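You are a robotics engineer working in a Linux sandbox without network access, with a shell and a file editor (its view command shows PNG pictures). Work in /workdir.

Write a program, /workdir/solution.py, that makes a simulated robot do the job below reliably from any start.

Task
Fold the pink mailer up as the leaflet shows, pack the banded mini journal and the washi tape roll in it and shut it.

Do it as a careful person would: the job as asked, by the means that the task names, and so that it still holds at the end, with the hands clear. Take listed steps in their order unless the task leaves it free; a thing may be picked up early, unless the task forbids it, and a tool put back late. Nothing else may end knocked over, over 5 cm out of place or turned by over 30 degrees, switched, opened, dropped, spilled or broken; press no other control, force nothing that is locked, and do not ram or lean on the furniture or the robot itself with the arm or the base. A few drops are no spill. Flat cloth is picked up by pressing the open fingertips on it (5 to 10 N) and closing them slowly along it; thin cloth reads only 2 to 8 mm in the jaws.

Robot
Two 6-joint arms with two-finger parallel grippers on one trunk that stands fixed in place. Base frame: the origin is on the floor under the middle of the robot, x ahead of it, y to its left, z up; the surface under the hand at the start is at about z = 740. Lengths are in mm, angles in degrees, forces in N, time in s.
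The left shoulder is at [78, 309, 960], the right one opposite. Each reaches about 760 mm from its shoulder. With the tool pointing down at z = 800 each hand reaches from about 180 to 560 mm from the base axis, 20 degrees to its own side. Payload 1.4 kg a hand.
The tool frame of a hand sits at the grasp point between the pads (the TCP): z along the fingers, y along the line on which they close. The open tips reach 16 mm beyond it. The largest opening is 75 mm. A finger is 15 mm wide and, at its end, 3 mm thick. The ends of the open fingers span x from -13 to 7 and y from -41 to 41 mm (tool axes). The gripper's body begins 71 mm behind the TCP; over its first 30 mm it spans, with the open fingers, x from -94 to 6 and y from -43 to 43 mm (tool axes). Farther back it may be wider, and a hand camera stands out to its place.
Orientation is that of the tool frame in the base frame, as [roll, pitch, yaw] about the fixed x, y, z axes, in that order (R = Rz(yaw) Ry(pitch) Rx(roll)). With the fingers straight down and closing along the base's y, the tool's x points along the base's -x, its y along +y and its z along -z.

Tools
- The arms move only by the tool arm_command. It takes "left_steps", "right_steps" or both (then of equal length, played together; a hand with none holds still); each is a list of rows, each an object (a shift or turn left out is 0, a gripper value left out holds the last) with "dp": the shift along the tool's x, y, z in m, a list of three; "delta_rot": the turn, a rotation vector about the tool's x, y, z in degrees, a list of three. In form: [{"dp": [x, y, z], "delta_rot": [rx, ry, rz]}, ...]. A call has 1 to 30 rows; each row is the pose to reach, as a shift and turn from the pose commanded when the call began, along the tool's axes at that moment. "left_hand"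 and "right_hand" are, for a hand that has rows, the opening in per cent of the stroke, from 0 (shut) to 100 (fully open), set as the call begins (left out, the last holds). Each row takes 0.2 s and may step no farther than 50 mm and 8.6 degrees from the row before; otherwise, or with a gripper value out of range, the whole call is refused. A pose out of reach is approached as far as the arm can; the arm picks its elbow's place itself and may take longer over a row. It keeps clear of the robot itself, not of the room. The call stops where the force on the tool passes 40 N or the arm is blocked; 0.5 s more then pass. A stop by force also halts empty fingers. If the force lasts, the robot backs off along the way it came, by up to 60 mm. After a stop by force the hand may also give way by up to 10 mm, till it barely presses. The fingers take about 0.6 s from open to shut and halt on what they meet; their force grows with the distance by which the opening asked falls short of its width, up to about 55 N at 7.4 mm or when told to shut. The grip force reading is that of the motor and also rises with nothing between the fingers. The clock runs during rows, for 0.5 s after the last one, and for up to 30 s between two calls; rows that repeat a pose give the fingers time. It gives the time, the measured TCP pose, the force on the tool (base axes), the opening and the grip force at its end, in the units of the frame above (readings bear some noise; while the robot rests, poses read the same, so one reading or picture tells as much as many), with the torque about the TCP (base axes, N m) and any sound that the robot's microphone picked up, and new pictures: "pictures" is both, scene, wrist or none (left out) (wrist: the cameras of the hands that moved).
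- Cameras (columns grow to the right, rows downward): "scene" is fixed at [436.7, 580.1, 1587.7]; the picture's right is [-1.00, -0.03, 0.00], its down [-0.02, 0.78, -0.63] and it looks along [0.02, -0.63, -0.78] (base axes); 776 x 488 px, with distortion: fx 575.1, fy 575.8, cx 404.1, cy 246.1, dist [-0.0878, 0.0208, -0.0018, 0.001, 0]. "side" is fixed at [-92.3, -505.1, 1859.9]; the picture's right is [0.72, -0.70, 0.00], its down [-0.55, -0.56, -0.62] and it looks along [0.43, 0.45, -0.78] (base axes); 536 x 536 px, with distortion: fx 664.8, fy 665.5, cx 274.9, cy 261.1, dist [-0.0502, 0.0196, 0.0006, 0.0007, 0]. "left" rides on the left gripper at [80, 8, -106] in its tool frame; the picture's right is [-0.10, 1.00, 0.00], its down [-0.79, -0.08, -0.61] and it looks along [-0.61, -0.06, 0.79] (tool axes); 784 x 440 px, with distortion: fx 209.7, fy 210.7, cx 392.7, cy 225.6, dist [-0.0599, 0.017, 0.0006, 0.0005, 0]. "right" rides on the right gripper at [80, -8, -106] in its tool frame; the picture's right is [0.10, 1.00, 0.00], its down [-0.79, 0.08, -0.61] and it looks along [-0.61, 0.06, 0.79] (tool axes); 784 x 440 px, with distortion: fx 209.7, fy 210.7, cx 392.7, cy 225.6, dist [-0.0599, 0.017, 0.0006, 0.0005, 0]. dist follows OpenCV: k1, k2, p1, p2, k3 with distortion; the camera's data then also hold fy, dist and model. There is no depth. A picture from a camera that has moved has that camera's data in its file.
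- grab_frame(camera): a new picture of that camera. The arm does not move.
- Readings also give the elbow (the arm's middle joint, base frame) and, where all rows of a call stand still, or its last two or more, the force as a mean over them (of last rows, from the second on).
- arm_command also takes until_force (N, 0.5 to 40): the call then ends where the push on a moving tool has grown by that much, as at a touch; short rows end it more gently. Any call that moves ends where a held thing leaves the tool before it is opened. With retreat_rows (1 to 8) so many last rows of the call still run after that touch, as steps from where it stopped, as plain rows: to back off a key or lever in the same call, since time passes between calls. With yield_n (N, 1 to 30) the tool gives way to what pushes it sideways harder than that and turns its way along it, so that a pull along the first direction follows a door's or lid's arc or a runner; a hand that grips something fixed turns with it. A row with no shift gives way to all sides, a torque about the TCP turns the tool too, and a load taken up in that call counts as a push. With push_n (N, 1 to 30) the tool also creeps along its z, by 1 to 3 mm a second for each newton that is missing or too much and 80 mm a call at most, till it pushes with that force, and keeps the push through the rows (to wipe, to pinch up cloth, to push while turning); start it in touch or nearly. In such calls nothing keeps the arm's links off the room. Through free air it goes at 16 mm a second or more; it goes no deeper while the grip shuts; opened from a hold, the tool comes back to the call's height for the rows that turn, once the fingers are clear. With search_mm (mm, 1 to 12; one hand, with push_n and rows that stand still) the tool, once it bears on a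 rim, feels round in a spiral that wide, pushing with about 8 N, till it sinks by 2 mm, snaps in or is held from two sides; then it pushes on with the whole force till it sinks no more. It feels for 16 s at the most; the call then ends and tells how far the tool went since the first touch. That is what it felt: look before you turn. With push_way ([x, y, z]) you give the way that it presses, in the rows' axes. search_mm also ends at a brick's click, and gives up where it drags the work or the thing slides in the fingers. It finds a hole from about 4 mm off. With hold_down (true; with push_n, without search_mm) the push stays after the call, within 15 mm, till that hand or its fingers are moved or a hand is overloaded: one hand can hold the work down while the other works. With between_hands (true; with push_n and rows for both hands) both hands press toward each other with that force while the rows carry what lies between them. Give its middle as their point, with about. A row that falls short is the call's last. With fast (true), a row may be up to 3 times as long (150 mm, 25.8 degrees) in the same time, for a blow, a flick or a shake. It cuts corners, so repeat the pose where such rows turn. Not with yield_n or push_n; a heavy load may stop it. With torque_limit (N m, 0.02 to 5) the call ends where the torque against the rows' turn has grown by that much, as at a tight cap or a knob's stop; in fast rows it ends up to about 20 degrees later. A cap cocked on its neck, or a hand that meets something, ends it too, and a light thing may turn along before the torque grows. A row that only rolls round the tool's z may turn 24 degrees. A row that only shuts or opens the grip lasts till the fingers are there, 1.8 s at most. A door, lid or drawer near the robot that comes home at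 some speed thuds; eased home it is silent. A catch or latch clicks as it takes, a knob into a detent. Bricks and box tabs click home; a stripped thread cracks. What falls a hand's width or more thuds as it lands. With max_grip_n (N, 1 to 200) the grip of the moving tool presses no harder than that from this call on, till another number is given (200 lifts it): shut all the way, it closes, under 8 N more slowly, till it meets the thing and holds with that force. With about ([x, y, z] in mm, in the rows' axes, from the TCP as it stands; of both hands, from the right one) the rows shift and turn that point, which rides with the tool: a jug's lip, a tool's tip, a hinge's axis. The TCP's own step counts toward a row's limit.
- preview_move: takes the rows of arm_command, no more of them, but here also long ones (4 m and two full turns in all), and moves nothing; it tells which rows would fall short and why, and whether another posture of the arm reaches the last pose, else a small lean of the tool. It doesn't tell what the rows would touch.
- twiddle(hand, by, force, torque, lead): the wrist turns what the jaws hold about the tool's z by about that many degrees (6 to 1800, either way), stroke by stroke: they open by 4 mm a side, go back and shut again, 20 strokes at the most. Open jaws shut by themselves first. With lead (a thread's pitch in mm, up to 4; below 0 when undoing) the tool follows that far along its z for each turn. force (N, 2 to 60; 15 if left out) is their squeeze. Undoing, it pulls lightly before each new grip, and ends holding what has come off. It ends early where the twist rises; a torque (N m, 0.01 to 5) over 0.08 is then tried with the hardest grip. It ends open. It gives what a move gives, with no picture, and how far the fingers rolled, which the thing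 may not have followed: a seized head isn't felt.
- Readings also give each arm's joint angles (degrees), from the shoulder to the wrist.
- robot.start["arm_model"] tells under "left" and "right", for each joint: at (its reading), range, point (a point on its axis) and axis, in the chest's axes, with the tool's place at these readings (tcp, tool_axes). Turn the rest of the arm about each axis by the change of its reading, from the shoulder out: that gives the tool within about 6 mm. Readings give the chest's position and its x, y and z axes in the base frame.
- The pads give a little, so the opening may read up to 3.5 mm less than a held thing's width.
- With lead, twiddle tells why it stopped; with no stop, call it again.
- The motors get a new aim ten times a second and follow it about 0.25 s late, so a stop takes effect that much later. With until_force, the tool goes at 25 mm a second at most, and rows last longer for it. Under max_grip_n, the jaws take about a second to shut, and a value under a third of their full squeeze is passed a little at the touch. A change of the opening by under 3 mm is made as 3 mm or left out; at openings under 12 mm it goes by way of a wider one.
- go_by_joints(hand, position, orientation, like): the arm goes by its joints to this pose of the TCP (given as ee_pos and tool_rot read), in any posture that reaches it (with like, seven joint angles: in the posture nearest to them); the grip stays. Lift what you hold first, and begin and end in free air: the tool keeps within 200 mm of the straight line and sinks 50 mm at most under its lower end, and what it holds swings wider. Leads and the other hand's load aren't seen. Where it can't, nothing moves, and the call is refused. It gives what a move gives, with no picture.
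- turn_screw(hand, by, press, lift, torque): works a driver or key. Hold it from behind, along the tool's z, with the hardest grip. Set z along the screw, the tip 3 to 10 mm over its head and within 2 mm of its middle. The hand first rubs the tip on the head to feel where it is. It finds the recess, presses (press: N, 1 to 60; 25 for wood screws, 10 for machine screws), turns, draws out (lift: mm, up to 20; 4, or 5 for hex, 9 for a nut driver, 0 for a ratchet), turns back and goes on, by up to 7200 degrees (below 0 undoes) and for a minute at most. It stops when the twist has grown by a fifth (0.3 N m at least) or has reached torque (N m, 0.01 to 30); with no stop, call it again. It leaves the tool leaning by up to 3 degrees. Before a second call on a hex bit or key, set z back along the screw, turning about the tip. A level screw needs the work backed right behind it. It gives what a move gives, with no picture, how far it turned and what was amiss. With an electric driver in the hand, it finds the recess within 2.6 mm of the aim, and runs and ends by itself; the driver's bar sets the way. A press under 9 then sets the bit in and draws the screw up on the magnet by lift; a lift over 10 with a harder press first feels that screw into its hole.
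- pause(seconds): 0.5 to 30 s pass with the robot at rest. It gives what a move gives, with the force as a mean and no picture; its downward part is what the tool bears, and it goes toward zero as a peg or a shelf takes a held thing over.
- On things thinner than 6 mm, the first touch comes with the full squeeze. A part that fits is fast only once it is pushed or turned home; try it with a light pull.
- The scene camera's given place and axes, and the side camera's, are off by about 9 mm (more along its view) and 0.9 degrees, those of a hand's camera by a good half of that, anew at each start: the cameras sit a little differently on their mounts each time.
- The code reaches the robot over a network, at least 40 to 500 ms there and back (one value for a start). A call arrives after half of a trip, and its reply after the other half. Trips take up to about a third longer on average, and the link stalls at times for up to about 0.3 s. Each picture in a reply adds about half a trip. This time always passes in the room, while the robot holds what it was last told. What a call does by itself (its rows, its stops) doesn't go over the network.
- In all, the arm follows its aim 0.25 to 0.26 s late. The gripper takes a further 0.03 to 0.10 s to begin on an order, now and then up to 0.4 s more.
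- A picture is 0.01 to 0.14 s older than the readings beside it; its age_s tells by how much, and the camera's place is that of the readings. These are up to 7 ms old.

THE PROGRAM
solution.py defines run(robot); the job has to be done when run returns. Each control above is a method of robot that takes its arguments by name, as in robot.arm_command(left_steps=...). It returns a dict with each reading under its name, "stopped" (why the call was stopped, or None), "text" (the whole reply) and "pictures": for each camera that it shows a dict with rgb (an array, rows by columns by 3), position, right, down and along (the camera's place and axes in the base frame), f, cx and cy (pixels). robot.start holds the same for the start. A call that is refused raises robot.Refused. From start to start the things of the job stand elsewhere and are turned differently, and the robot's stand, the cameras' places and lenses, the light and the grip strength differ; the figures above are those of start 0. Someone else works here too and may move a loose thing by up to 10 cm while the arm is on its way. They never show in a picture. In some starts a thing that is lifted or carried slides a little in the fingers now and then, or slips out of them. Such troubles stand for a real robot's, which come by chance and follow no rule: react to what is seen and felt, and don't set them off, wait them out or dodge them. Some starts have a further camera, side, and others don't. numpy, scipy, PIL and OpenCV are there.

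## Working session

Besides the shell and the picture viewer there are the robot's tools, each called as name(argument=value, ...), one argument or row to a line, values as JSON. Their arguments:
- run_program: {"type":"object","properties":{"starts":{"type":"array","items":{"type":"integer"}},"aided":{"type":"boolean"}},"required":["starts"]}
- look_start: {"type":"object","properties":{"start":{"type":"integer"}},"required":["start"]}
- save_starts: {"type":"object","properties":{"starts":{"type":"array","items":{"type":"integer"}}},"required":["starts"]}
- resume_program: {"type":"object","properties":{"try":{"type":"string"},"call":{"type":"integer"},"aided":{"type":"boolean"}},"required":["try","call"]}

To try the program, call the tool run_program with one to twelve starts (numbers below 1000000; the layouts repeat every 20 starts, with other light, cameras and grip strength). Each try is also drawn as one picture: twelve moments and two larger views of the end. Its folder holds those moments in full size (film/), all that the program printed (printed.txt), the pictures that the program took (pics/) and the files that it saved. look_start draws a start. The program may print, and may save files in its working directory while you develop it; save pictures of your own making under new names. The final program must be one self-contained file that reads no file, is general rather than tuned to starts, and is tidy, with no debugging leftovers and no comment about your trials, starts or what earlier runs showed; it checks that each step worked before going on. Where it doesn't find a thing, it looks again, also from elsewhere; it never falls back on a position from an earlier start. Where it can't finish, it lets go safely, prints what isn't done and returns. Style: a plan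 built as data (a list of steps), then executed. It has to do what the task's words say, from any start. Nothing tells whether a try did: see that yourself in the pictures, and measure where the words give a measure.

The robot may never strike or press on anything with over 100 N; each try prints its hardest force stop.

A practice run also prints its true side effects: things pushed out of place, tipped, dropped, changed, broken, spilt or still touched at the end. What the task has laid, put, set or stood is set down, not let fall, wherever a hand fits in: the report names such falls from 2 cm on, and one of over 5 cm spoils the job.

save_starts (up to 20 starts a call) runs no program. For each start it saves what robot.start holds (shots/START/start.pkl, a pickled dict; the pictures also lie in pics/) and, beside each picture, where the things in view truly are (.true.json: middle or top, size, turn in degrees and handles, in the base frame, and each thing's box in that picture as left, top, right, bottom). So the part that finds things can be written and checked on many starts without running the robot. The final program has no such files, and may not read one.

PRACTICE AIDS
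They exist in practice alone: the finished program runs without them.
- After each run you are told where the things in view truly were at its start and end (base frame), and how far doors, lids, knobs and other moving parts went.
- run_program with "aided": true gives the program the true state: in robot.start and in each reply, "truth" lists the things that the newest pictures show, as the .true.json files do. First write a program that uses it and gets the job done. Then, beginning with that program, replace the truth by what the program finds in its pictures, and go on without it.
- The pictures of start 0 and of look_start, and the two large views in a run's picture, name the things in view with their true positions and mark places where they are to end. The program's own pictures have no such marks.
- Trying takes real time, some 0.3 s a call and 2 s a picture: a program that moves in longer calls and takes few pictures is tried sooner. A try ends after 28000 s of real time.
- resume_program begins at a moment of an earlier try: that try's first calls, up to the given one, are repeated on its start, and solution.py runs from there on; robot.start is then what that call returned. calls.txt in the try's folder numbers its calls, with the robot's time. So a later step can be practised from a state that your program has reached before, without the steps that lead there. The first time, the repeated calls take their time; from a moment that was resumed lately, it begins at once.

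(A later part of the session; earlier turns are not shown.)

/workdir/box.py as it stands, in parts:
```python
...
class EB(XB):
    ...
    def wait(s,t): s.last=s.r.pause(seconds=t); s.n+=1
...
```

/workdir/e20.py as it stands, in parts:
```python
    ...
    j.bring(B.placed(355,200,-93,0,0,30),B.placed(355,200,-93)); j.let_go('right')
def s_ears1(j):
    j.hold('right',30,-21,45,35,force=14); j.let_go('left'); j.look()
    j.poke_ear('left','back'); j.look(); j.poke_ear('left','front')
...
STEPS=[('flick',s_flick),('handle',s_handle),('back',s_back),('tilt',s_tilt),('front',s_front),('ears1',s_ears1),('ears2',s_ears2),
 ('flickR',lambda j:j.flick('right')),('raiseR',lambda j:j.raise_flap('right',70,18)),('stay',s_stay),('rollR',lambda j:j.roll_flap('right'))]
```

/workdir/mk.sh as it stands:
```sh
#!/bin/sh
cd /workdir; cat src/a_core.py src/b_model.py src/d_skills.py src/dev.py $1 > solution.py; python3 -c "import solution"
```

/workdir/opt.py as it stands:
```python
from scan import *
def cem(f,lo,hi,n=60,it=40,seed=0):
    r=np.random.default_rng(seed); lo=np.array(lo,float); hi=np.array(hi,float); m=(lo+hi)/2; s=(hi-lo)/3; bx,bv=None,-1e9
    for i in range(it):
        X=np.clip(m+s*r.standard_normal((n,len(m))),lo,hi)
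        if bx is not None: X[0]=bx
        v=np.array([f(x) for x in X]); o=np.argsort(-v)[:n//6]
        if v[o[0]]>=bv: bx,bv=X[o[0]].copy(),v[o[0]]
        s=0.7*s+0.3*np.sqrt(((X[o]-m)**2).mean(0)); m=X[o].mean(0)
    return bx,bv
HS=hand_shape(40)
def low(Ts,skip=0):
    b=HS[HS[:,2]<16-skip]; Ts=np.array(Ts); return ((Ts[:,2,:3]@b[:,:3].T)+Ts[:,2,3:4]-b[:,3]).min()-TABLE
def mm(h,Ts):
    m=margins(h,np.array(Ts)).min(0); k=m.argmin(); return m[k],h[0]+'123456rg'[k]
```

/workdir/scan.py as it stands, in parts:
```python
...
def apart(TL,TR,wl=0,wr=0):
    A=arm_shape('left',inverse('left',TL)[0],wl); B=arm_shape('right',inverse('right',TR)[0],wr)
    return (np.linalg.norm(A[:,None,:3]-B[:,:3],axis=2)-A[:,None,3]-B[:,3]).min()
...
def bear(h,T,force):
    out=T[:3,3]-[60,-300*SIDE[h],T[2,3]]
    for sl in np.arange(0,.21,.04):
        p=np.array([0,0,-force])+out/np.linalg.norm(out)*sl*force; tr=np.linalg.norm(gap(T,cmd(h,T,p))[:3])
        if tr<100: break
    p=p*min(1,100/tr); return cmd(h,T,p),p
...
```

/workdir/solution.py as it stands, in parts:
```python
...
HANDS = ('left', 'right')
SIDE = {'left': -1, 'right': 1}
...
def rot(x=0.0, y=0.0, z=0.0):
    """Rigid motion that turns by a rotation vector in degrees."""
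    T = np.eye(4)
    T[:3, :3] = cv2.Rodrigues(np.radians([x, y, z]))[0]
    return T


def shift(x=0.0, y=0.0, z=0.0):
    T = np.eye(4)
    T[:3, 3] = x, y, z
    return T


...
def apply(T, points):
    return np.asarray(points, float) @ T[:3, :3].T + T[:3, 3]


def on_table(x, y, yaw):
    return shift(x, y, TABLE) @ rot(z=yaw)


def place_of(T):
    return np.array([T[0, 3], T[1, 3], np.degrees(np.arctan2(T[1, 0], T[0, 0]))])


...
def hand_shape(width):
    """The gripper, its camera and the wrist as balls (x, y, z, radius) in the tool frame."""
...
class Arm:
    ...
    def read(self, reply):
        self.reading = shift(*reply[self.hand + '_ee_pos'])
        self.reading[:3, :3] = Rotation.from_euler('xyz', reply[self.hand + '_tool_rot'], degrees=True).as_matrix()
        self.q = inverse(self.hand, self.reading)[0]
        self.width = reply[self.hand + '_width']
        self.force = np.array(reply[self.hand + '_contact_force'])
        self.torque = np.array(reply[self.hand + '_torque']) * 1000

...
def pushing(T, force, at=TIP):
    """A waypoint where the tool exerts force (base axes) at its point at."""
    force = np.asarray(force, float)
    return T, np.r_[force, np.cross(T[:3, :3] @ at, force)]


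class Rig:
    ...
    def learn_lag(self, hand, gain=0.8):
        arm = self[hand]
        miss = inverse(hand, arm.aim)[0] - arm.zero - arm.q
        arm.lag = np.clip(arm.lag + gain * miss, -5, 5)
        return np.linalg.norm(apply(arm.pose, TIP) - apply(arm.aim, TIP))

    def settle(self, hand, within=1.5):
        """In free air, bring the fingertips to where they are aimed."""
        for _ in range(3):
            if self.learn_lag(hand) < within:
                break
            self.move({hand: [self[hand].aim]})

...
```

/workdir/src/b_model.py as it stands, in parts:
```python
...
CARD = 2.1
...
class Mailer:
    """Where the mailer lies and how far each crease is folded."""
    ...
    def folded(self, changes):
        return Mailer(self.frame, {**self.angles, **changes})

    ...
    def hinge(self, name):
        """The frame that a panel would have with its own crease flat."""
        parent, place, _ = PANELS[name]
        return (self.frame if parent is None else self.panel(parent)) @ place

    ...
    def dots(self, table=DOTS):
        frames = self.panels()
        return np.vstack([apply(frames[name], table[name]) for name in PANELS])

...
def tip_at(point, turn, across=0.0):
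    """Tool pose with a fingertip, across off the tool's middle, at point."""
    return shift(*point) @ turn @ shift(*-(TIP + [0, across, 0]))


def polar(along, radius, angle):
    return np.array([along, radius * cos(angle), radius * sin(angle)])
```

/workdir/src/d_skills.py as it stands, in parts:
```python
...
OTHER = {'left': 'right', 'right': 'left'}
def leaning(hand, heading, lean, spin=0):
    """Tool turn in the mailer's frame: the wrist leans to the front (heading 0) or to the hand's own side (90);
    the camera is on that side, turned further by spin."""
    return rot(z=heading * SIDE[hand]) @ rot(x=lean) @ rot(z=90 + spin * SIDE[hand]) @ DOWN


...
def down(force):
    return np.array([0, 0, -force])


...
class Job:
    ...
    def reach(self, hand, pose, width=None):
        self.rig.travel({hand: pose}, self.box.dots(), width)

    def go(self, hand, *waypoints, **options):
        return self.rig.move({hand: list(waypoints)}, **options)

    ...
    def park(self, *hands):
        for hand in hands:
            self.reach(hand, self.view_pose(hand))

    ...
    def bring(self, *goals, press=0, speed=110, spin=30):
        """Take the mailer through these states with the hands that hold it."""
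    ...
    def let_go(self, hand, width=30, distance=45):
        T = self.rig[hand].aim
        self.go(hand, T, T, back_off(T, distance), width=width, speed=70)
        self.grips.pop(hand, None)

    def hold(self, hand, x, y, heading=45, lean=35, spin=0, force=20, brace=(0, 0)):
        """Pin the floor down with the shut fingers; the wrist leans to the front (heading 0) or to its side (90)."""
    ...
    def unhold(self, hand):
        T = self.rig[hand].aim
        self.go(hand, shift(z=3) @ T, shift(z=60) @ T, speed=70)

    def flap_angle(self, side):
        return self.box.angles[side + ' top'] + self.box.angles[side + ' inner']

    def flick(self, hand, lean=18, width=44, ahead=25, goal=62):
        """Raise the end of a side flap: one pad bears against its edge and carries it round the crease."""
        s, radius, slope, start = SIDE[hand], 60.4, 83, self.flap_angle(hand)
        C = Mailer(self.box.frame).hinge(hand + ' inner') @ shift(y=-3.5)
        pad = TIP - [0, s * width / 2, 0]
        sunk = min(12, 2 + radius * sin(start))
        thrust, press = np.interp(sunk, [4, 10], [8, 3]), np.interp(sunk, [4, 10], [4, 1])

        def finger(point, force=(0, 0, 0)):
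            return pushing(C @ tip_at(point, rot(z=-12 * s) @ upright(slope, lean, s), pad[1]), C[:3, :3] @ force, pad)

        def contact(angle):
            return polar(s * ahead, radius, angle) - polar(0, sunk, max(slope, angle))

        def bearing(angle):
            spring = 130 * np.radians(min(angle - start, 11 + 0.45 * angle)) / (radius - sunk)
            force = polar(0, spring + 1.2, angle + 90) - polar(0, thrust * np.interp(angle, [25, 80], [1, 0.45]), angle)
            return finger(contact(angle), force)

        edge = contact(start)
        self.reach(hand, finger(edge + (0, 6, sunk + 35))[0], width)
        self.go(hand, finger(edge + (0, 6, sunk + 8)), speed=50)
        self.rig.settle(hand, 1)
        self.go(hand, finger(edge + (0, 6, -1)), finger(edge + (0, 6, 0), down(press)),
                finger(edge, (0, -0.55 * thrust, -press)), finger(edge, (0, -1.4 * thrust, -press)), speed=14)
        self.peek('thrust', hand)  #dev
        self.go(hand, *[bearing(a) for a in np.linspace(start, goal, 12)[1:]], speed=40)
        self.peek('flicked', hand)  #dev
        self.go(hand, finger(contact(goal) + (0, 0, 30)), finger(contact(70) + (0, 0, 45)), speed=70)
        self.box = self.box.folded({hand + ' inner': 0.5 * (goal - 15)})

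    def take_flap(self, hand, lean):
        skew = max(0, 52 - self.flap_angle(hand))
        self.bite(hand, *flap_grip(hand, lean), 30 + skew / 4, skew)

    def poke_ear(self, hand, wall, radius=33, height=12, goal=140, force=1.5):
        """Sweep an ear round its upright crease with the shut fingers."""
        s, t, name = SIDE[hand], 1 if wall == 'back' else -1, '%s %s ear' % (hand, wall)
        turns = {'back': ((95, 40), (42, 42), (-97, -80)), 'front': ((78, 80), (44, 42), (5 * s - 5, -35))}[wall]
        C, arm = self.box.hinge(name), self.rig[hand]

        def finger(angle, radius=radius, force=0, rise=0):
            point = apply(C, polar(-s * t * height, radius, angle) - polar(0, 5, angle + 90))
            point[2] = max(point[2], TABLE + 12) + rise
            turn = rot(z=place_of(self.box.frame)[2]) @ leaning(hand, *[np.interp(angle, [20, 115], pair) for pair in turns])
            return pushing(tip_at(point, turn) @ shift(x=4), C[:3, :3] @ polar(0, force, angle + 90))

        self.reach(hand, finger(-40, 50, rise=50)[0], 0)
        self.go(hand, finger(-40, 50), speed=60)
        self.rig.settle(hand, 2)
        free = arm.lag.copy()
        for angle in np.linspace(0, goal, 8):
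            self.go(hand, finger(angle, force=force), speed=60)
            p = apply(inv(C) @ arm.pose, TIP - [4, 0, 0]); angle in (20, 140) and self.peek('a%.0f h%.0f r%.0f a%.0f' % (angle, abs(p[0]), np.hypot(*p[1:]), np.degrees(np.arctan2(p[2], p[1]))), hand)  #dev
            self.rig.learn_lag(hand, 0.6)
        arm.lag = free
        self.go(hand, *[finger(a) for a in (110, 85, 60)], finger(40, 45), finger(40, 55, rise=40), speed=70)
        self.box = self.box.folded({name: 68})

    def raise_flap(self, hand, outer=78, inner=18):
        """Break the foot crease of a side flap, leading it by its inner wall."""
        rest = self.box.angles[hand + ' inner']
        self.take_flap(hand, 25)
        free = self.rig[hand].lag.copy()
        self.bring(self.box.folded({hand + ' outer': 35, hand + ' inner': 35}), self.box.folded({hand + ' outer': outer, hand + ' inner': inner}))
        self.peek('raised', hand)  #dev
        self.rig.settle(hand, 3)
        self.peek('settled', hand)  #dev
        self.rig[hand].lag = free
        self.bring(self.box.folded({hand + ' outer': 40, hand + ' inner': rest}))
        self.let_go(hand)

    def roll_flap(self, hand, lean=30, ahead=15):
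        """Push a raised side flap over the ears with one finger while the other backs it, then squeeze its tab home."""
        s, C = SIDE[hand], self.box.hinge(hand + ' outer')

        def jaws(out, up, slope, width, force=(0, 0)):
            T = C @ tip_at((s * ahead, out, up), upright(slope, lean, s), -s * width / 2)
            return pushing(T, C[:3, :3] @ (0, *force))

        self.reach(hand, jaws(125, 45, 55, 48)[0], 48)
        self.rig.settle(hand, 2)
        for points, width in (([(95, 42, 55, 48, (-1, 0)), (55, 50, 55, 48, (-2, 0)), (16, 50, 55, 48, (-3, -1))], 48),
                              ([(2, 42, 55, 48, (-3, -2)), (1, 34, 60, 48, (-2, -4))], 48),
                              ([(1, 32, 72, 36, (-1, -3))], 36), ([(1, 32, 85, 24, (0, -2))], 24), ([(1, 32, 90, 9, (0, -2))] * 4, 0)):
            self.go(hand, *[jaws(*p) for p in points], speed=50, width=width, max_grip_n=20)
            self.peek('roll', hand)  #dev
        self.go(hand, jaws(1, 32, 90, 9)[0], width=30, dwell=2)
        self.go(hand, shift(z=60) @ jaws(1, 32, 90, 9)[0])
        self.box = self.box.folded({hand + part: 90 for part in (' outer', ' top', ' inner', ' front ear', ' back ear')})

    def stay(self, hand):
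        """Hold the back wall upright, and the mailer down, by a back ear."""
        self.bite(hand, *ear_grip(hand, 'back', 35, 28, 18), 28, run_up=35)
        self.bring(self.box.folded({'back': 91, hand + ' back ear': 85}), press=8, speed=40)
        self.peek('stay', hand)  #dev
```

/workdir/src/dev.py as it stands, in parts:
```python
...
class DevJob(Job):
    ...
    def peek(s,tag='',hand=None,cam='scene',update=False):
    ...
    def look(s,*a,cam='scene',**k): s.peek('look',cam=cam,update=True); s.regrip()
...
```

```bash
cd /workdir; python3 - <<'E'
s=open('/workdir/src/d_skills.py').read()
a=s.index("        def bearing(angle):"); b=s.index("    def take_flap")
s=s[:a]+'''        def bearing(angle):
            spring = 130 * np.radians(min(angle - start, 11 + 0.45 * angle)) / (radius - sunk)
            force = polar(0, spring + 1.2, angle + 90) - polar(0, thrust * np.interp(angle, [20, 45], [1, 0.5]), angle)
            return finger(contact(angle), force)

        edge = contact(start)
        self.reach(hand, finger(edge + (0, 6, sunk + 35))[0], width)
        self.go(hand, finger(edge + (0, 6, sunk + 8)), speed=50)
        self.rig.settle(hand, 1)
        free = self.rig[hand].lag.copy()
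        self.go(hand, finger(edge + (0, 6, -1)), finger(edge + (0, 6, 0), down(press)),
                finger(edge, (0, -0.55 * thrust, -press)), finger(edge, (0, -1.4 * thrust, -press)), speed=14)
        self.go(hand, *[bearing(a) for a in np.linspace(start, 44, 5)[1:]], speed=40)
        self.peek('nicked', hand)  #dev
        for angle in (52, 62, goal, goal):
            self.go(hand, finger(contact(angle) - (0, 0, 7), (0, -3, 0)), speed=50)
            self.peek('flicked', hand)  #dev
            self.rig.learn_lag(hand, 0.6)
        self.rig[hand].lag = free
        self.go(hand, finger(contact(goal) + (0, 0, 25)), finger(contact(60) + (0, 0, 45)), speed=70)
        self.box = self.box.folded({hand + ' inner': 0.5 * (goal - 10)})

'''+s[b:]
s=s.replace("ahead=25, goal=62):","ahead=25, goal=72):").replace("self.take_flap(hand, 25)","self.take_flap(hand, 18)")
open('/workdir/src/d_skills.py','w').write(s)
E
cat e20.py > e.py; echo "def run(robot): play(robot,STEPS,('056_start0',139),'flickR')" >> e.py; ./mk.sh e.py
```

```text
(no output)
```

resume_program(
  try="056_start0",
  call=139,
  aided=true,
)

```text
start 0: the program ran to its end; ended at 403 s after 60 calls; force stops 1, the hardest at 40 N; side effects: mailer left back ear is still touched; picture: runs/057_start0/film.png
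truly, at the start (base frame, mm): pink mailer middle [390.0, 70.0, 741.0], turned -108.0 degrees; banded mini journal middle [508.0, -229.0, 752.0], turned -5.0 degrees; pink mailer inside top [394.0, 69.0, 743.0], turned -108.0 degrees; washi tape roll middle [495.0, -323.0, 752.0], turned 171.0 degrees; order board middle [503.0, -269.0, 742.0], turned -9.0 degrees; pink mailer right inner wall middle [333.0, -102.0, 741.0], turned to -0.0 degrees (shut 90.0, open 0.0); pink mailer right wall top middle [343.0, -72.0, 741.0], turned to -0.0 degrees (shut 90.0, open 0.0); pink mailer right back ear middle [431.0, -57.0, 741.0], turned to 0.0 degrees (shut 90.0, open 0.0); pink mailer right outer wall middle [353.0, -42.0, 741.0], turned to -0.0 degrees (shut 90.0, open 0.0); pink mailer right lid wing middle [511.0, -73.0, 741.0], turned to 0.0 degrees (shut 90.0, open 0.0); pink mailer right front ear middle [281.0, -7.0, 741.0], turned to -0.0 degrees (shut 90.0, open 0.0); pink mailer left front ear middle [349.0, 197.0, 741.0], turned to -0.0 degrees (shut 90.0, open 0.0); pink mailer back wall middle [467.0, 45.0, 741.0], turned to -0.0 degrees (shut 90.0, open 0.0); pink mailer left inner wall middle [447.0, 242.0, 741.0], turned to -0.0 degrees (shut 90.0, open 0.0); pink mailer lid middle [542.0, 20.0, 741.0], turned to -0.0 degrees (shut 90.0, open 0.0); pink mailer left wall top middle [437.0, 212.0, 741.0], turned to -0.0 degrees (shut 90.0, open 0.0)
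truly, at the end (base frame, mm): pink mailer middle [371.0, 215.0, 742.0], turned -93.0 degrees; banded mini journal middle [508.0, -229.0, 752.0], turned -5.0 degrees; pink mailer inside top [375.0, 215.0, 743.0], turned -93.0 degrees; washi tape roll middle [495.0, -323.0, 752.0], turned 171.0 degrees; pink mailer left back ear middle [404.0, 302.0, 769.0], turned to 80.8 degrees (shut 90.0, open 0.0); pink mailer left outer wall middle [376.0, 333.0, 742.0], turned to 0.7 degrees (shut 90.0, open 0.0); pink mailer left front ear middle [336.0, 308.0, 774.0], turned to 74.5 degrees (shut 90.0, open 0.0); pink mailer right lid wing middle [417.0, 115.0, 850.0], turned to 0.1 degrees (shut 90.0, open 0.0); pink mailer left lid wing middle [427.0, 311.0, 850.0], turned to 0.0 degrees (shut 90.0, open 0.0); pink mailer left wall top middle [378.0, 365.0, 742.0], turned to 0.6 degrees (shut 90.0, open 0.0); pink mailer right front ear middle [325.0, 123.0, 774.0], turned to 64.2 degrees (shut 90.0, open 0.0); pink mailer left inner wall middle [379.0, 387.0, 763.0], turned to 45.3 degrees (shut 90.0, open 0.0); pink mailer right inner wall middle [363.0, 70.0, 786.0], turned to 6.7 degrees (shut 90.0, open 0.0); pink mailer right back ear middle [396.0, 121.0, 769.0], turned to 70.7 degrees (shut 90.0, open 0.0); pink mailer back wall middle [422.0, 213.0, 771.0], turned to 90.1 degrees (shut 90.0, open 0.0); pink mailer lid middle [422.0, 213.0, 850.0], turned to -0.3 degrees (shut 90.0, open 0.0)
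truly, parts that move: pink mailer right inner wall turns from 90 (shut) to 0 (open) degrees: -0 at the start, -0 to 20 on the way, 6.7 at the end; pink mailer right wall top turns from 90 (shut) to 0 (open) degrees: -0 at the start, -0 to 131.4 on the way, 127.2 at the end; pink mailer right back ear turns from 90 (shut) to 0 (open) degrees: 0 at the start, -6.4 to 133.4 on the way, 70.7 at the end; pink mailer right outer wall turns from 90 (shut) to 0 (open) degrees: -0 at the start, -0 to 32.6 on the way, 1.2 at the end; pink mailer right lid wing turns from 90 (shut) to 0 (open) degrees: 0 at the start, 0 to 0.1 on the way, 0.1 at the end; pink mailer right front ear turns from 90 (shut) to 0 (open) degrees: -0 at the start, -0.5 to 123.2 on the way, 64.2 at the end; pink mailer left front ear turns from 90 (shut) to 0 (open) degrees: -0 at the start, -4.5 to 142.2 on the way, 74.5 at the end; pink mailer back wall turns from 90 (shut) to 0 (open) degrees: -0 at the start, -0 to 95 on the way, 90.1 at the end
145 nicked ro=6 rt=10 ri=10 | err [ 4.7  0.1 -8.7] F [ 4.7  0.4 -0.2] w 44.7
147 flicked ro=8 rt=11 ri=10 | err [ 9.7 -0.2 -3.2] F [7.1 0.1 0.4] w 44.7
149 flicked rt=29 ri=19 | err [ 8.3 -0.1 -1. ] F [5.5 1.4 3.7] w 44.7
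151 flicked ro=5 rt=61 ri=20 | err [-17.    0.5   7.7] F [-2.1  3.4  2.1] w 44.4
153 flicked ro=5 rt=62 ri=18 | err [-18.8   0.7   5.3] F [ 2.5 -1.6  1.6] w 44.4
155 look rt=31 ri=6
MARK 155 flickR
    [365 200 -95   0   0  -1] front=76 back=72 lfe=75 lbe=56 li=46 rfe=64 rbe=70 rt=31 ri=6
160 in | err [2.  0.  1.5] F [ 1.4 -0.6  3.3] w 33.3
162 bitten rt=38 ri=13 | err [-1.5  1.6  2.7] F [ 0.7 -0.1  0.9] w 2.3
163 STOP stopped in row 14 (left hand): the force on the tool passed its limit 
164 raised front=73 ro=33 rt=58 ri=15 moved [-12   3   2  -2   0   1] | err [0. 0. 0.] F [-0.9  1.   0.8] w 2.3
165 settled front=73 ro=33 rt=58 ri=15 moved [-12   3   2  -2   0   1] | err [0. 0. 0.] F [-0.9  1.   0.8] w 2.3
168 look front=71 ro=17 moved [-25   8   0   0   0  -1]
MARK 168 raiseR
    [375 224 -96   0   0  -1] front=71 back=72 lfe=75 lbe=56 li=46 rfe=64 rbe=70 ro=17 rt=32 ri=7
171 look 
177 in | err [-0.9 -1.4  0.1] F [-0.7  0.4  3.5] w 28.1
179 bitten moved [ 5 -1  1  0  0  1] | err [-1.6 -0.6  0.6] F [-0.2 -0.7 -0.5] w 2.0
181 stay lbe=82 ro~8 rt~28 moved [ 8 -5  1  0  0  2] | err [-1.9 -4.8  0.4] F [-1.1  2.   5.8] w 2.0
182 look lbe=82 ro~8 rt~28 moved [ 8 -5  1  0  0  2]
MARK 182 stay
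    [369 217 -94   0   0  -1] front=71 back=90 lfe=75 lbe=82 li=45 rfe=64 rbe=70 ro=8 rt=28 ri=7
188 roll rfe=67 rt=109 ri=16 | err [-4.4  2.5  8.8] F [ 3.7 -1.9  1.8] w 48.4
190 roll front~74 rfe=85 rbe=88 rt=131 ri=16 | err [-5.   0.7  4.2] F [3.  0.  4.5] w 48.1
192 roll rfe=85 rbe=88 rt=131 ri=15 | err [-4.1  0.7  6.6] F [ 2.1 -2.9  1.2] w 35.7
194 roll rfe=86 rbe=88 rt=131 ri=15 | err [-2.7  0.2  5.6] F [ 6.4 -2.5  0.6] w 23.5
196 roll rfe=90 rbe=91 ro=11 rt=130 ri=14 | err [-1.1  2.5  7.3] F [-7.7  1.9  1. ] w 2.3
199 look rfe=64 rbe=71 ro~8 rt~77 ri=7 moved [2 2 0 0 0 1]
MARK 199 rollR
    [371 215 -93   0   0  -1] front=72 back=90 lfe=74 lbe=81 li=45 rfe=64 rbe=71 ro=8 rt=77 ri=7
```

```bash
cd /workdir; python3 - <<'E'
s=open('/workdir/src/d_skills.py').read()
a=s.index("        self.go(hand, *[bearing(a) for a in np.linspace(start, 44"); b=s.index("        self.rig[hand].lag = free\n        self.go(hand, finger(contact(goal) + (0, 0, 25))")
s=s[:a]+'''        self.go(hand, *[bearing(a) for a in np.linspace(start, start + 26, 4)[1:]], speed=40)
        for angle in np.linspace(start + 26, goal, 5)[1:]:
            self.peek('nicked', hand)  #dev
            self.rig.learn_lag(hand, 0.5)
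            self.go(hand, bearing(angle), speed=50)
        self.peek('flicked', hand)  #dev
'''+s[b:]
a=s.index("    def raise_flap"); b=s.index("    def roll_flap")
s=s[:a]+'''    def raise_flap(self, hand, outer=72, bend=20):
        """Break the foot crease of a side flap, leading it by its inner wall."""
        def flap(foot, rest):
            return self.box.folded({hand + ' outer': foot, hand + ' top': rest * share, hand + ' inner': rest * (1 - share)})

        rest = self.flap_angle(hand)
        share = self.box.angles[hand + ' top'] / rest
        self.take_flap(hand, 18)
        free = self.rig[hand].lag.copy()
        self.bring(flap(35, 35), flap(outer, bend))
        self.peek('raised', hand)  #dev
        self.rig.settle(hand, 3)
        self.peek('settled', hand)  #dev
        self.rig[hand].lag = free
        self.bring(flap(38, rest))
        self.let_go(hand)

'''+s[b:]
open('/workdir/src/d_skills.py','w').write(s)
E
sed -i "s/j.raise_flap('right',70,18)/j.raise_flap('right')/" e20.py
cat e20.py > e.py; echo "def run(robot): play(robot,STEPS,('056_start0',139),'flickR')" >> e.py; ./mk.sh e.py
```

```text
(no output)
```

resume_program(
  try="056_start0",
  call=139,
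  aided=true,
)

```text
start 0: the program ran to its end; ended at 402 s after 60 calls; force stops 0; side effects: mailer left back ear is still touched; picture: runs/058_start0/film.png
truly, at the start (base frame, mm): pink mailer middle [390.0, 70.0, 741.0], turned -108.0 degrees; banded mini journal middle [508.0, -229.0, 752.0], turned -5.0 degrees; pink mailer inside top [394.0, 69.0, 743.0], turned -108.0 degrees; washi tape roll middle [495.0, -323.0, 752.0], turned 171.0 degrees; order board middle [503.0, -269.0, 742.0], turned -9.0 degrees; pink mailer right inner wall middle [333.0, -102.0, 741.0], turned to -0.0 degrees (shut 90.0, open 0.0); pink mailer right wall top middle [343.0, -72.0, 741.0], turned to -0.0 degrees (shut 90.0, open 0.0); pink mailer right back ear middle [431.0, -57.0, 741.0], turned to 0.0 degrees (shut 90.0, open 0.0); pink mailer right outer wall middle [353.0, -42.0, 741.0], turned to -0.0 degrees (shut 90.0, open 0.0); pink mailer right lid wing middle [511.0, -73.0, 741.0], turned to 0.0 degrees (shut 90.0, open 0.0); pink mailer right front ear middle [281.0, -7.0, 741.0], turned to -0.0 degrees (shut 90.0, open 0.0); pink mailer left front ear middle [349.0, 197.0, 741.0], turned to -0.0 degrees (shut 90.0, open 0.0); pink mailer back wall middle [467.0, 45.0, 741.0], turned to -0.0 degrees (shut 90.0, open 0.0); pink mailer left inner wall middle [447.0, 242.0, 741.0], turned to -0.0 degrees (shut 90.0, open 0.0); pink mailer lid middle [542.0, 20.0, 741.0], turned to -0.0 degrees (shut 90.0, open 0.0); pink mailer left wall top middle [437.0, 212.0, 741.0], turned to -0.0 degrees (shut 90.0, open 0.0)
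truly, at the end (base frame, mm): pink mailer middle [363.0, 198.0, 741.0], turned -94.0 degrees; banded mini journal middle [508.0, -229.0, 752.0], turned -5.0 degrees; pink mailer inside top [367.0, 198.0, 743.0], turned -94.0 degrees; washi tape roll middle [495.0, -323.0, 752.0], turned 171.0 degrees; pink mailer left back ear middle [397.0, 283.0, 768.0], turned to 84.3 degrees (shut 90.0, open 0.0); pink mailer left front ear middle [336.0, 291.0, 771.0], turned to 74.9 degrees (shut 90.0, open 0.0); pink mailer left outer wall middle [371.0, 315.0, 742.0], turned to 0.5 degrees (shut 90.0, open 0.0); pink mailer right lid wing middle [405.0, 97.0, 850.0], turned to 0.1 degrees (shut 90.0, open 0.0); pink mailer left lid wing middle [418.0, 293.0, 850.0], turned to 0.0 degrees (shut 90.0, open 0.0); pink mailer left wall top middle [373.0, 348.0, 742.0], turned to 0.9 degrees (shut 90.0, open 0.0); pink mailer right front ear middle [319.0, 101.0, 771.0], turned to 49.9 degrees (shut 90.0, open 0.0); pink mailer left inner wall middle [375.0, 370.0, 763.0], turned to 45.8 degrees (shut 90.0, open 0.0); pink mailer right back ear middle [387.0, 103.0, 768.0], turned to 67.2 degrees (shut 90.0, open 0.0); pink mailer back wall middle [413.0, 195.0, 771.0], turned to 91.7 degrees (shut 90.0, open 0.0); pink mailer right outer wall middle [355.0, 81.0, 743.0], turned to 3.5 degrees (shut 90.0, open 0.0); pink mailer lid middle [411.0, 195.0, 849.0], turned to -0.2 degrees (shut 90.0, open 0.0)
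truly, parts that move: pink mailer right inner wall turns from 90 (shut) to 0 (open) degrees: -0 at the start, -0 to 19.3 on the way, 5.9 at the end; pink mailer right wall top turns from 90 (shut) to 0 (open) degrees: -0 at the start, -0 to 56 on the way, 28.6 at the end; pink mailer right back ear turns from 90 (shut) to 0 (open) degrees: 0 at the start, 0 to 79.1 on the way, 67.2 at the end; pink mailer right outer wall turns from 90 (shut) to 0 (open) degrees: -0 at the start, -0 to 64.5 on the way, 3.5 at the end; pink mailer right lid wing turns from 90 (shut) to 0 (open) degrees: 0 at the start, 0 to 0.1 on the way, 0.1 at the end; pink mailer right front ear turns from 90 (shut) to 0 (open) degrees: -0 at the start, -0 to 78.7 on the way, 49.9 at the end; pink mailer left front ear turns from 90 (shut) to 0 (open) degrees: -0 at the start, -0 to 75 on the way, 74.9 at the end; pink mailer back wall turns from 90 (shut) to 0 (open) degrees: -0 at the start, -0 to 91.7 on the way, 91.7 at the end
146 nicked ro=3 rt=6 ri=6 | err [-2.5 -0.4 -6.8] F [ 7.2  1.3 -0.7] w 44.7
148 nicked ro=6 rt=10 ri=9 | err [ 0.7 -0.5 -3.9] F [ 3.9  0.7 -0.3] w 44.7
150 nicked ro=8 rt=14 ri=13 | err [ 3.8 -0.7 -0.9] F [ 9.  -3.3  0.5] w 44.7
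152 nicked rt=44 ri=18 | err [-3.2 -0.7  4.7] F [ 4.7 -2.5  0. ] w 44.4
154 flicked ro=5 rt=56 ri=18 | err [-11.7   0.7   2.3] F [ 3.8 -1.3  2.3] w 44.4
156 look rt=26 ri=5
MARK 156 flickR
    [365 200 -95   0   0  -1] front=76 back=72 lfe=75 lbe=56 li=46 rfe=64 rbe=70 rt=26 ri=5
162 in | err [ 1.7 -2.3 -0.6] F [0.9 0.3 0.4] w 35.4
164 bitten rt=37 ri=14 | err [-2.4 -0.2  1.7] F [ 1.6  1.1 -0.2] w 2.3
166 raised front=71 rfe=76 rbe=77 ro=59 rt=28 ri=7 | err [ 9.1 -2.4 -3.8] F [ 8.6 -5.5 -2.8] w 2.0
170 settled front=71 rfe=79 rbe=79 ro=64 rt=24 | err [ 4.1 -1.6 -0.6] F [ 3.9 -1.  -0.1] w 2.0
173 look front=71 ro=30 ri=8
MARK 173 raiseR
    [365 199 -95   0   0  -1] front=71 back=72 lfe=75 lbe=56 li=46 rfe=64 rbe=70 ro=30 rt=27 ri=8
176 look 
180 in | err [ 1.2 -0.9  1.7] F [ 1.  -2.9  1.7] w 28.1
182 bitten moved [ 6 -3  1  0  0  0] | err [ 1.  -0.4  1.1] F [ 0.1 -1.  -0.2] w 2.0
184 stay ro~4 rt~32 moved [ 6 -3  0  0  0  0] | err [-0.3  0.2 -0.6] F [-2.  0. 10.] w 2.0
185 look ro~4 rt~32 moved [ 6 -3  0  0  0  0]
MARK 185 stay
    [361 193 -94   0   0  -1] front=71 back=91 lfe=75 lbe=83 li=46 rfe=64 rbe=70 ro=4 rt=32 ri=8
188 roll rbe=67 rt=29 moved [-5  1  0  0  0  1] | err [-14.4  -5.9  11.7] F [ 5.  -3.   0.3] w 48.1
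190 roll front~85 rfe=54 rbe=67 rt=29 moved [-5  1  0  0  0  1] | err [-2.1  2.   3.9] F [-1.   2.8  2.4] w 48.1
192 roll front~87 rfe=44 rbe=67 rt=29 moved [-5  1  0  0  0  1] | err [ 1.2 -2.1  0.5] F [ 5.4 -0.8  1.8] w 36.0
194 roll front~84 rfe=45 rbe=67 rt=29 moved [-5  1  0  0  0  1] | err [ 3.6 -4.3 -2. ] F [ 7.6 -1.9  2. ] w 23.8
196 roll front~83 rfe=50 rbe=67 rt=29 moved [-5  1  0  0  0  1] | err [ 2.9 -4.9 -0.7] F [ 7.5 -2.9  0.9] w 0.0
199 look front~83 rfe=50 rbe=67 ro=4 moved [-5  1  0  0  0  1]
MARK 199 rollR
    [363 198 -94   0   0  -1] front=83 back=92 lfe=75 lbe=84 li=46 rfe=50 rbe=67 ro=4 rt=90 ri=90
```

```bash
cd /workdir
cat >> src/d_skills.py <<'E'

    def press_front(self, hand, goal=160, radius=44):
        """Push the front wall over, well past upright, so that it springs back no further than that."""
        s, C, arm = SIDE[hand], self.box.hinge('front'), self.rig[hand]
        turn = rot(z=place_of(self.box.frame)[2]) @ leaning(hand, 50, 35)

        def finger(angle, force=0, radius=radius):
            point = apply(C, polar(-s * 45, radius, angle) - polar(0, 4, angle + 90))
            return pushing(tip_at(point, turn), C[:3, :3] @ polar(0, force, min(angle + 115, 270)))

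        self.reach(hand, shift(z=45) @ finger(45, 0, 60)[0], 0)
        self.go(hand, finger(45, 0, 60), speed=60)
        self.rig.settle(hand, 2)
        free = arm.lag.copy()
        for angle in (80, 105, 125, 140, 152, goal, goal):
            self.go(hand, finger(angle, np.interp(angle, [80, 150], [0, 8])), speed=60)
            self.peek('a%d' % angle, hand)  #dev
            self.rig.learn_lag(hand, 0.6)
        self.rig.wait(20)
        self.peek('held', hand)  #dev
        arm.lag = free
        self.go(hand, finger(130, 3), finger(100), finger(70), finger(55, 0, 60), shift(z=45) @ finger(55, 0, 60)[0], speed=70)
        self.box = self.box.folded({'front': 92})
E
python3 - <<'E'
s=open('/workdir/src/d_skills.py').read()
s=s.replace("radius=33, height=12, goal=140, force=1.5","radius=33, height=12, goal=170, force=1.5")
s=s.replace("{'back': ((95, 40), (42, 42), (-97, -80)), 'front': ((78, 80), (44, 42), (5 * s - 5, -35))}[wall]","{'back': ((95, 40, 30), (42, 42, 42), (-97, -80, -85)), 'front': ((78, 80, 105), (44, 42, 35), (5 * s - 5, -35, -75))}[wall]")
s=s.replace("np.interp(angle, [20, 115], pair)","np.interp(angle, [20, 115, 165], pair)")
s=s.replace("for angle in np.linspace(0, goal, 8):","for angle in (0, 20, 40, 60, 85, 110, 135, 155, goal):").replace("angle in (20, 140) and","angle in (20, 135, goal) and")
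s=s.replace("""        arm.lag = free
        self.go(hand, *[finger(a) for a in (110, 85, 60)], finger(40, 45), finger(40, 55, rise=40), speed=70)
        self.box = self.box.folded({name: 68})""","""        self.rig.wait(15)
        arm.lag = free
        self.go(hand, *[finger(a) for a in (140, 110, 85, 65)], finger(50, 45), finger(45, 55, rise=40), speed=70)
        self.box = self.box.folded({name: 90})""")
s=s.replace("finger(-40, 50","finger(-48, 50")
open('/workdir/src/d_skills.py','w').write(s)
s=open('/workdir/e20.py').read()
s=s[:s.index("def s_ears1")]+'''def s_press(j): j.bring(j.box,press=7); j.press_front('right')
def s_ears1(j):
    j.let_go('left'); j.look(); j.hold('left',-30,-21,45,35,force=18); j.look()
    j.poke_ear('right','back'); j.look(); j.poke_ear('right','front')
def s_ears2(j):
    j.unhold('left'); j.park('left','right'); j.look()
    j.hold('right',30,-21,45,35,force=14); j.look()
    j.poke_ear('left','front'); j.look(); j.box=j.box.folded({'back':85}); j.poke_ear('left','back')
def s_stay(j,h): j.unhold(h); j.park(h); j.look(); j.stay(h)
STEPS=[('flick',s_flick),('handle',s_handle),('back',s_back),('tilt',s_tilt),('front',s_front),('press',s_press),('ears1',s_ears1),('ears2',s_ears2),
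 ]
'''
open('/workdir/e20.py','w').write(s)
E
cat > s20.py <<'E'
exec(open('s16.py').read().split('for hand in')[0])
for hand in HANDS:
 for wall in ('front','back'):
  s,t,name=SIDE[hand],1 if wall=='back' else -1,'%s %s ear'%(hand,wall); o=[]
  turns={'back': ((95, 40, 30), (42, 42, 42), (-97, -80, -85)), 'front': ((78, 80, 105), (44, 42, 35), (5 * s - 5, -35, -75))}[wall]
  for pos in ((360,150,-93),(360,225,-93)):
    M=Mailer(on_table(*pos)).folded({'front':78,'back':68}); C=M.hinge(name); Ts=[]; R=[]
    for a in (-48,0,60,115,140,155,170):
        p=apply(C,polar(-s*t*12,33,a)-polar(0,5,a+90)); T=tip_at(p,rot(z=pos[2])@leaning(hand,*[np.interp(a,[20,115,165],pr) for pr in turns]))@shift(x=4); Ts.append(T)
        b=hand_shape(0); b=b[b[:,2]<-4]; d=M.folded({name:max(a,0)}).dots(); d=d[d[:,2]>745]; R.append((cKDTree(d).query(apply(T,b[:,:3]))[0]-b[:,3]).min())
    H=M.frame@tip_at((-s*30,-21,CARD),leaning(OTHER[hand],45,35)); Hc=bear(OTHER[hand],H,14)[0]
    o.append('%3.0f %s apart %3.0f %3.0f'%(*mm(hand,Ts),*[min(apart(*((T,X) if hand=='left' else (X,T))) for T in Ts) for X in (Hc,H)]))
  print(hand,wall,o,np.round(R))
E
python3 s20.py
```

```text
left front [' 23 lg apart  73  30', ' 10 l6 apart  69  30'] [ 5. -1.  3. 14. 14. 13. 12.]
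left back [' 27 lg apart  33  20', ' 15 l4 apart  25  20'] [ 9. -1.  9. 19. 24. 20. 13.]
right front [' 17 rg apart  49  30', ' 17 rg apart  40  30'] [10. -2.  3. 14. 14. 13. 11.]
right back [' 16 r6 apart   8  20', ' 11 r6 apart   1  20'] [ 9. -1.  9. 19. 24. 20. 13.]
```

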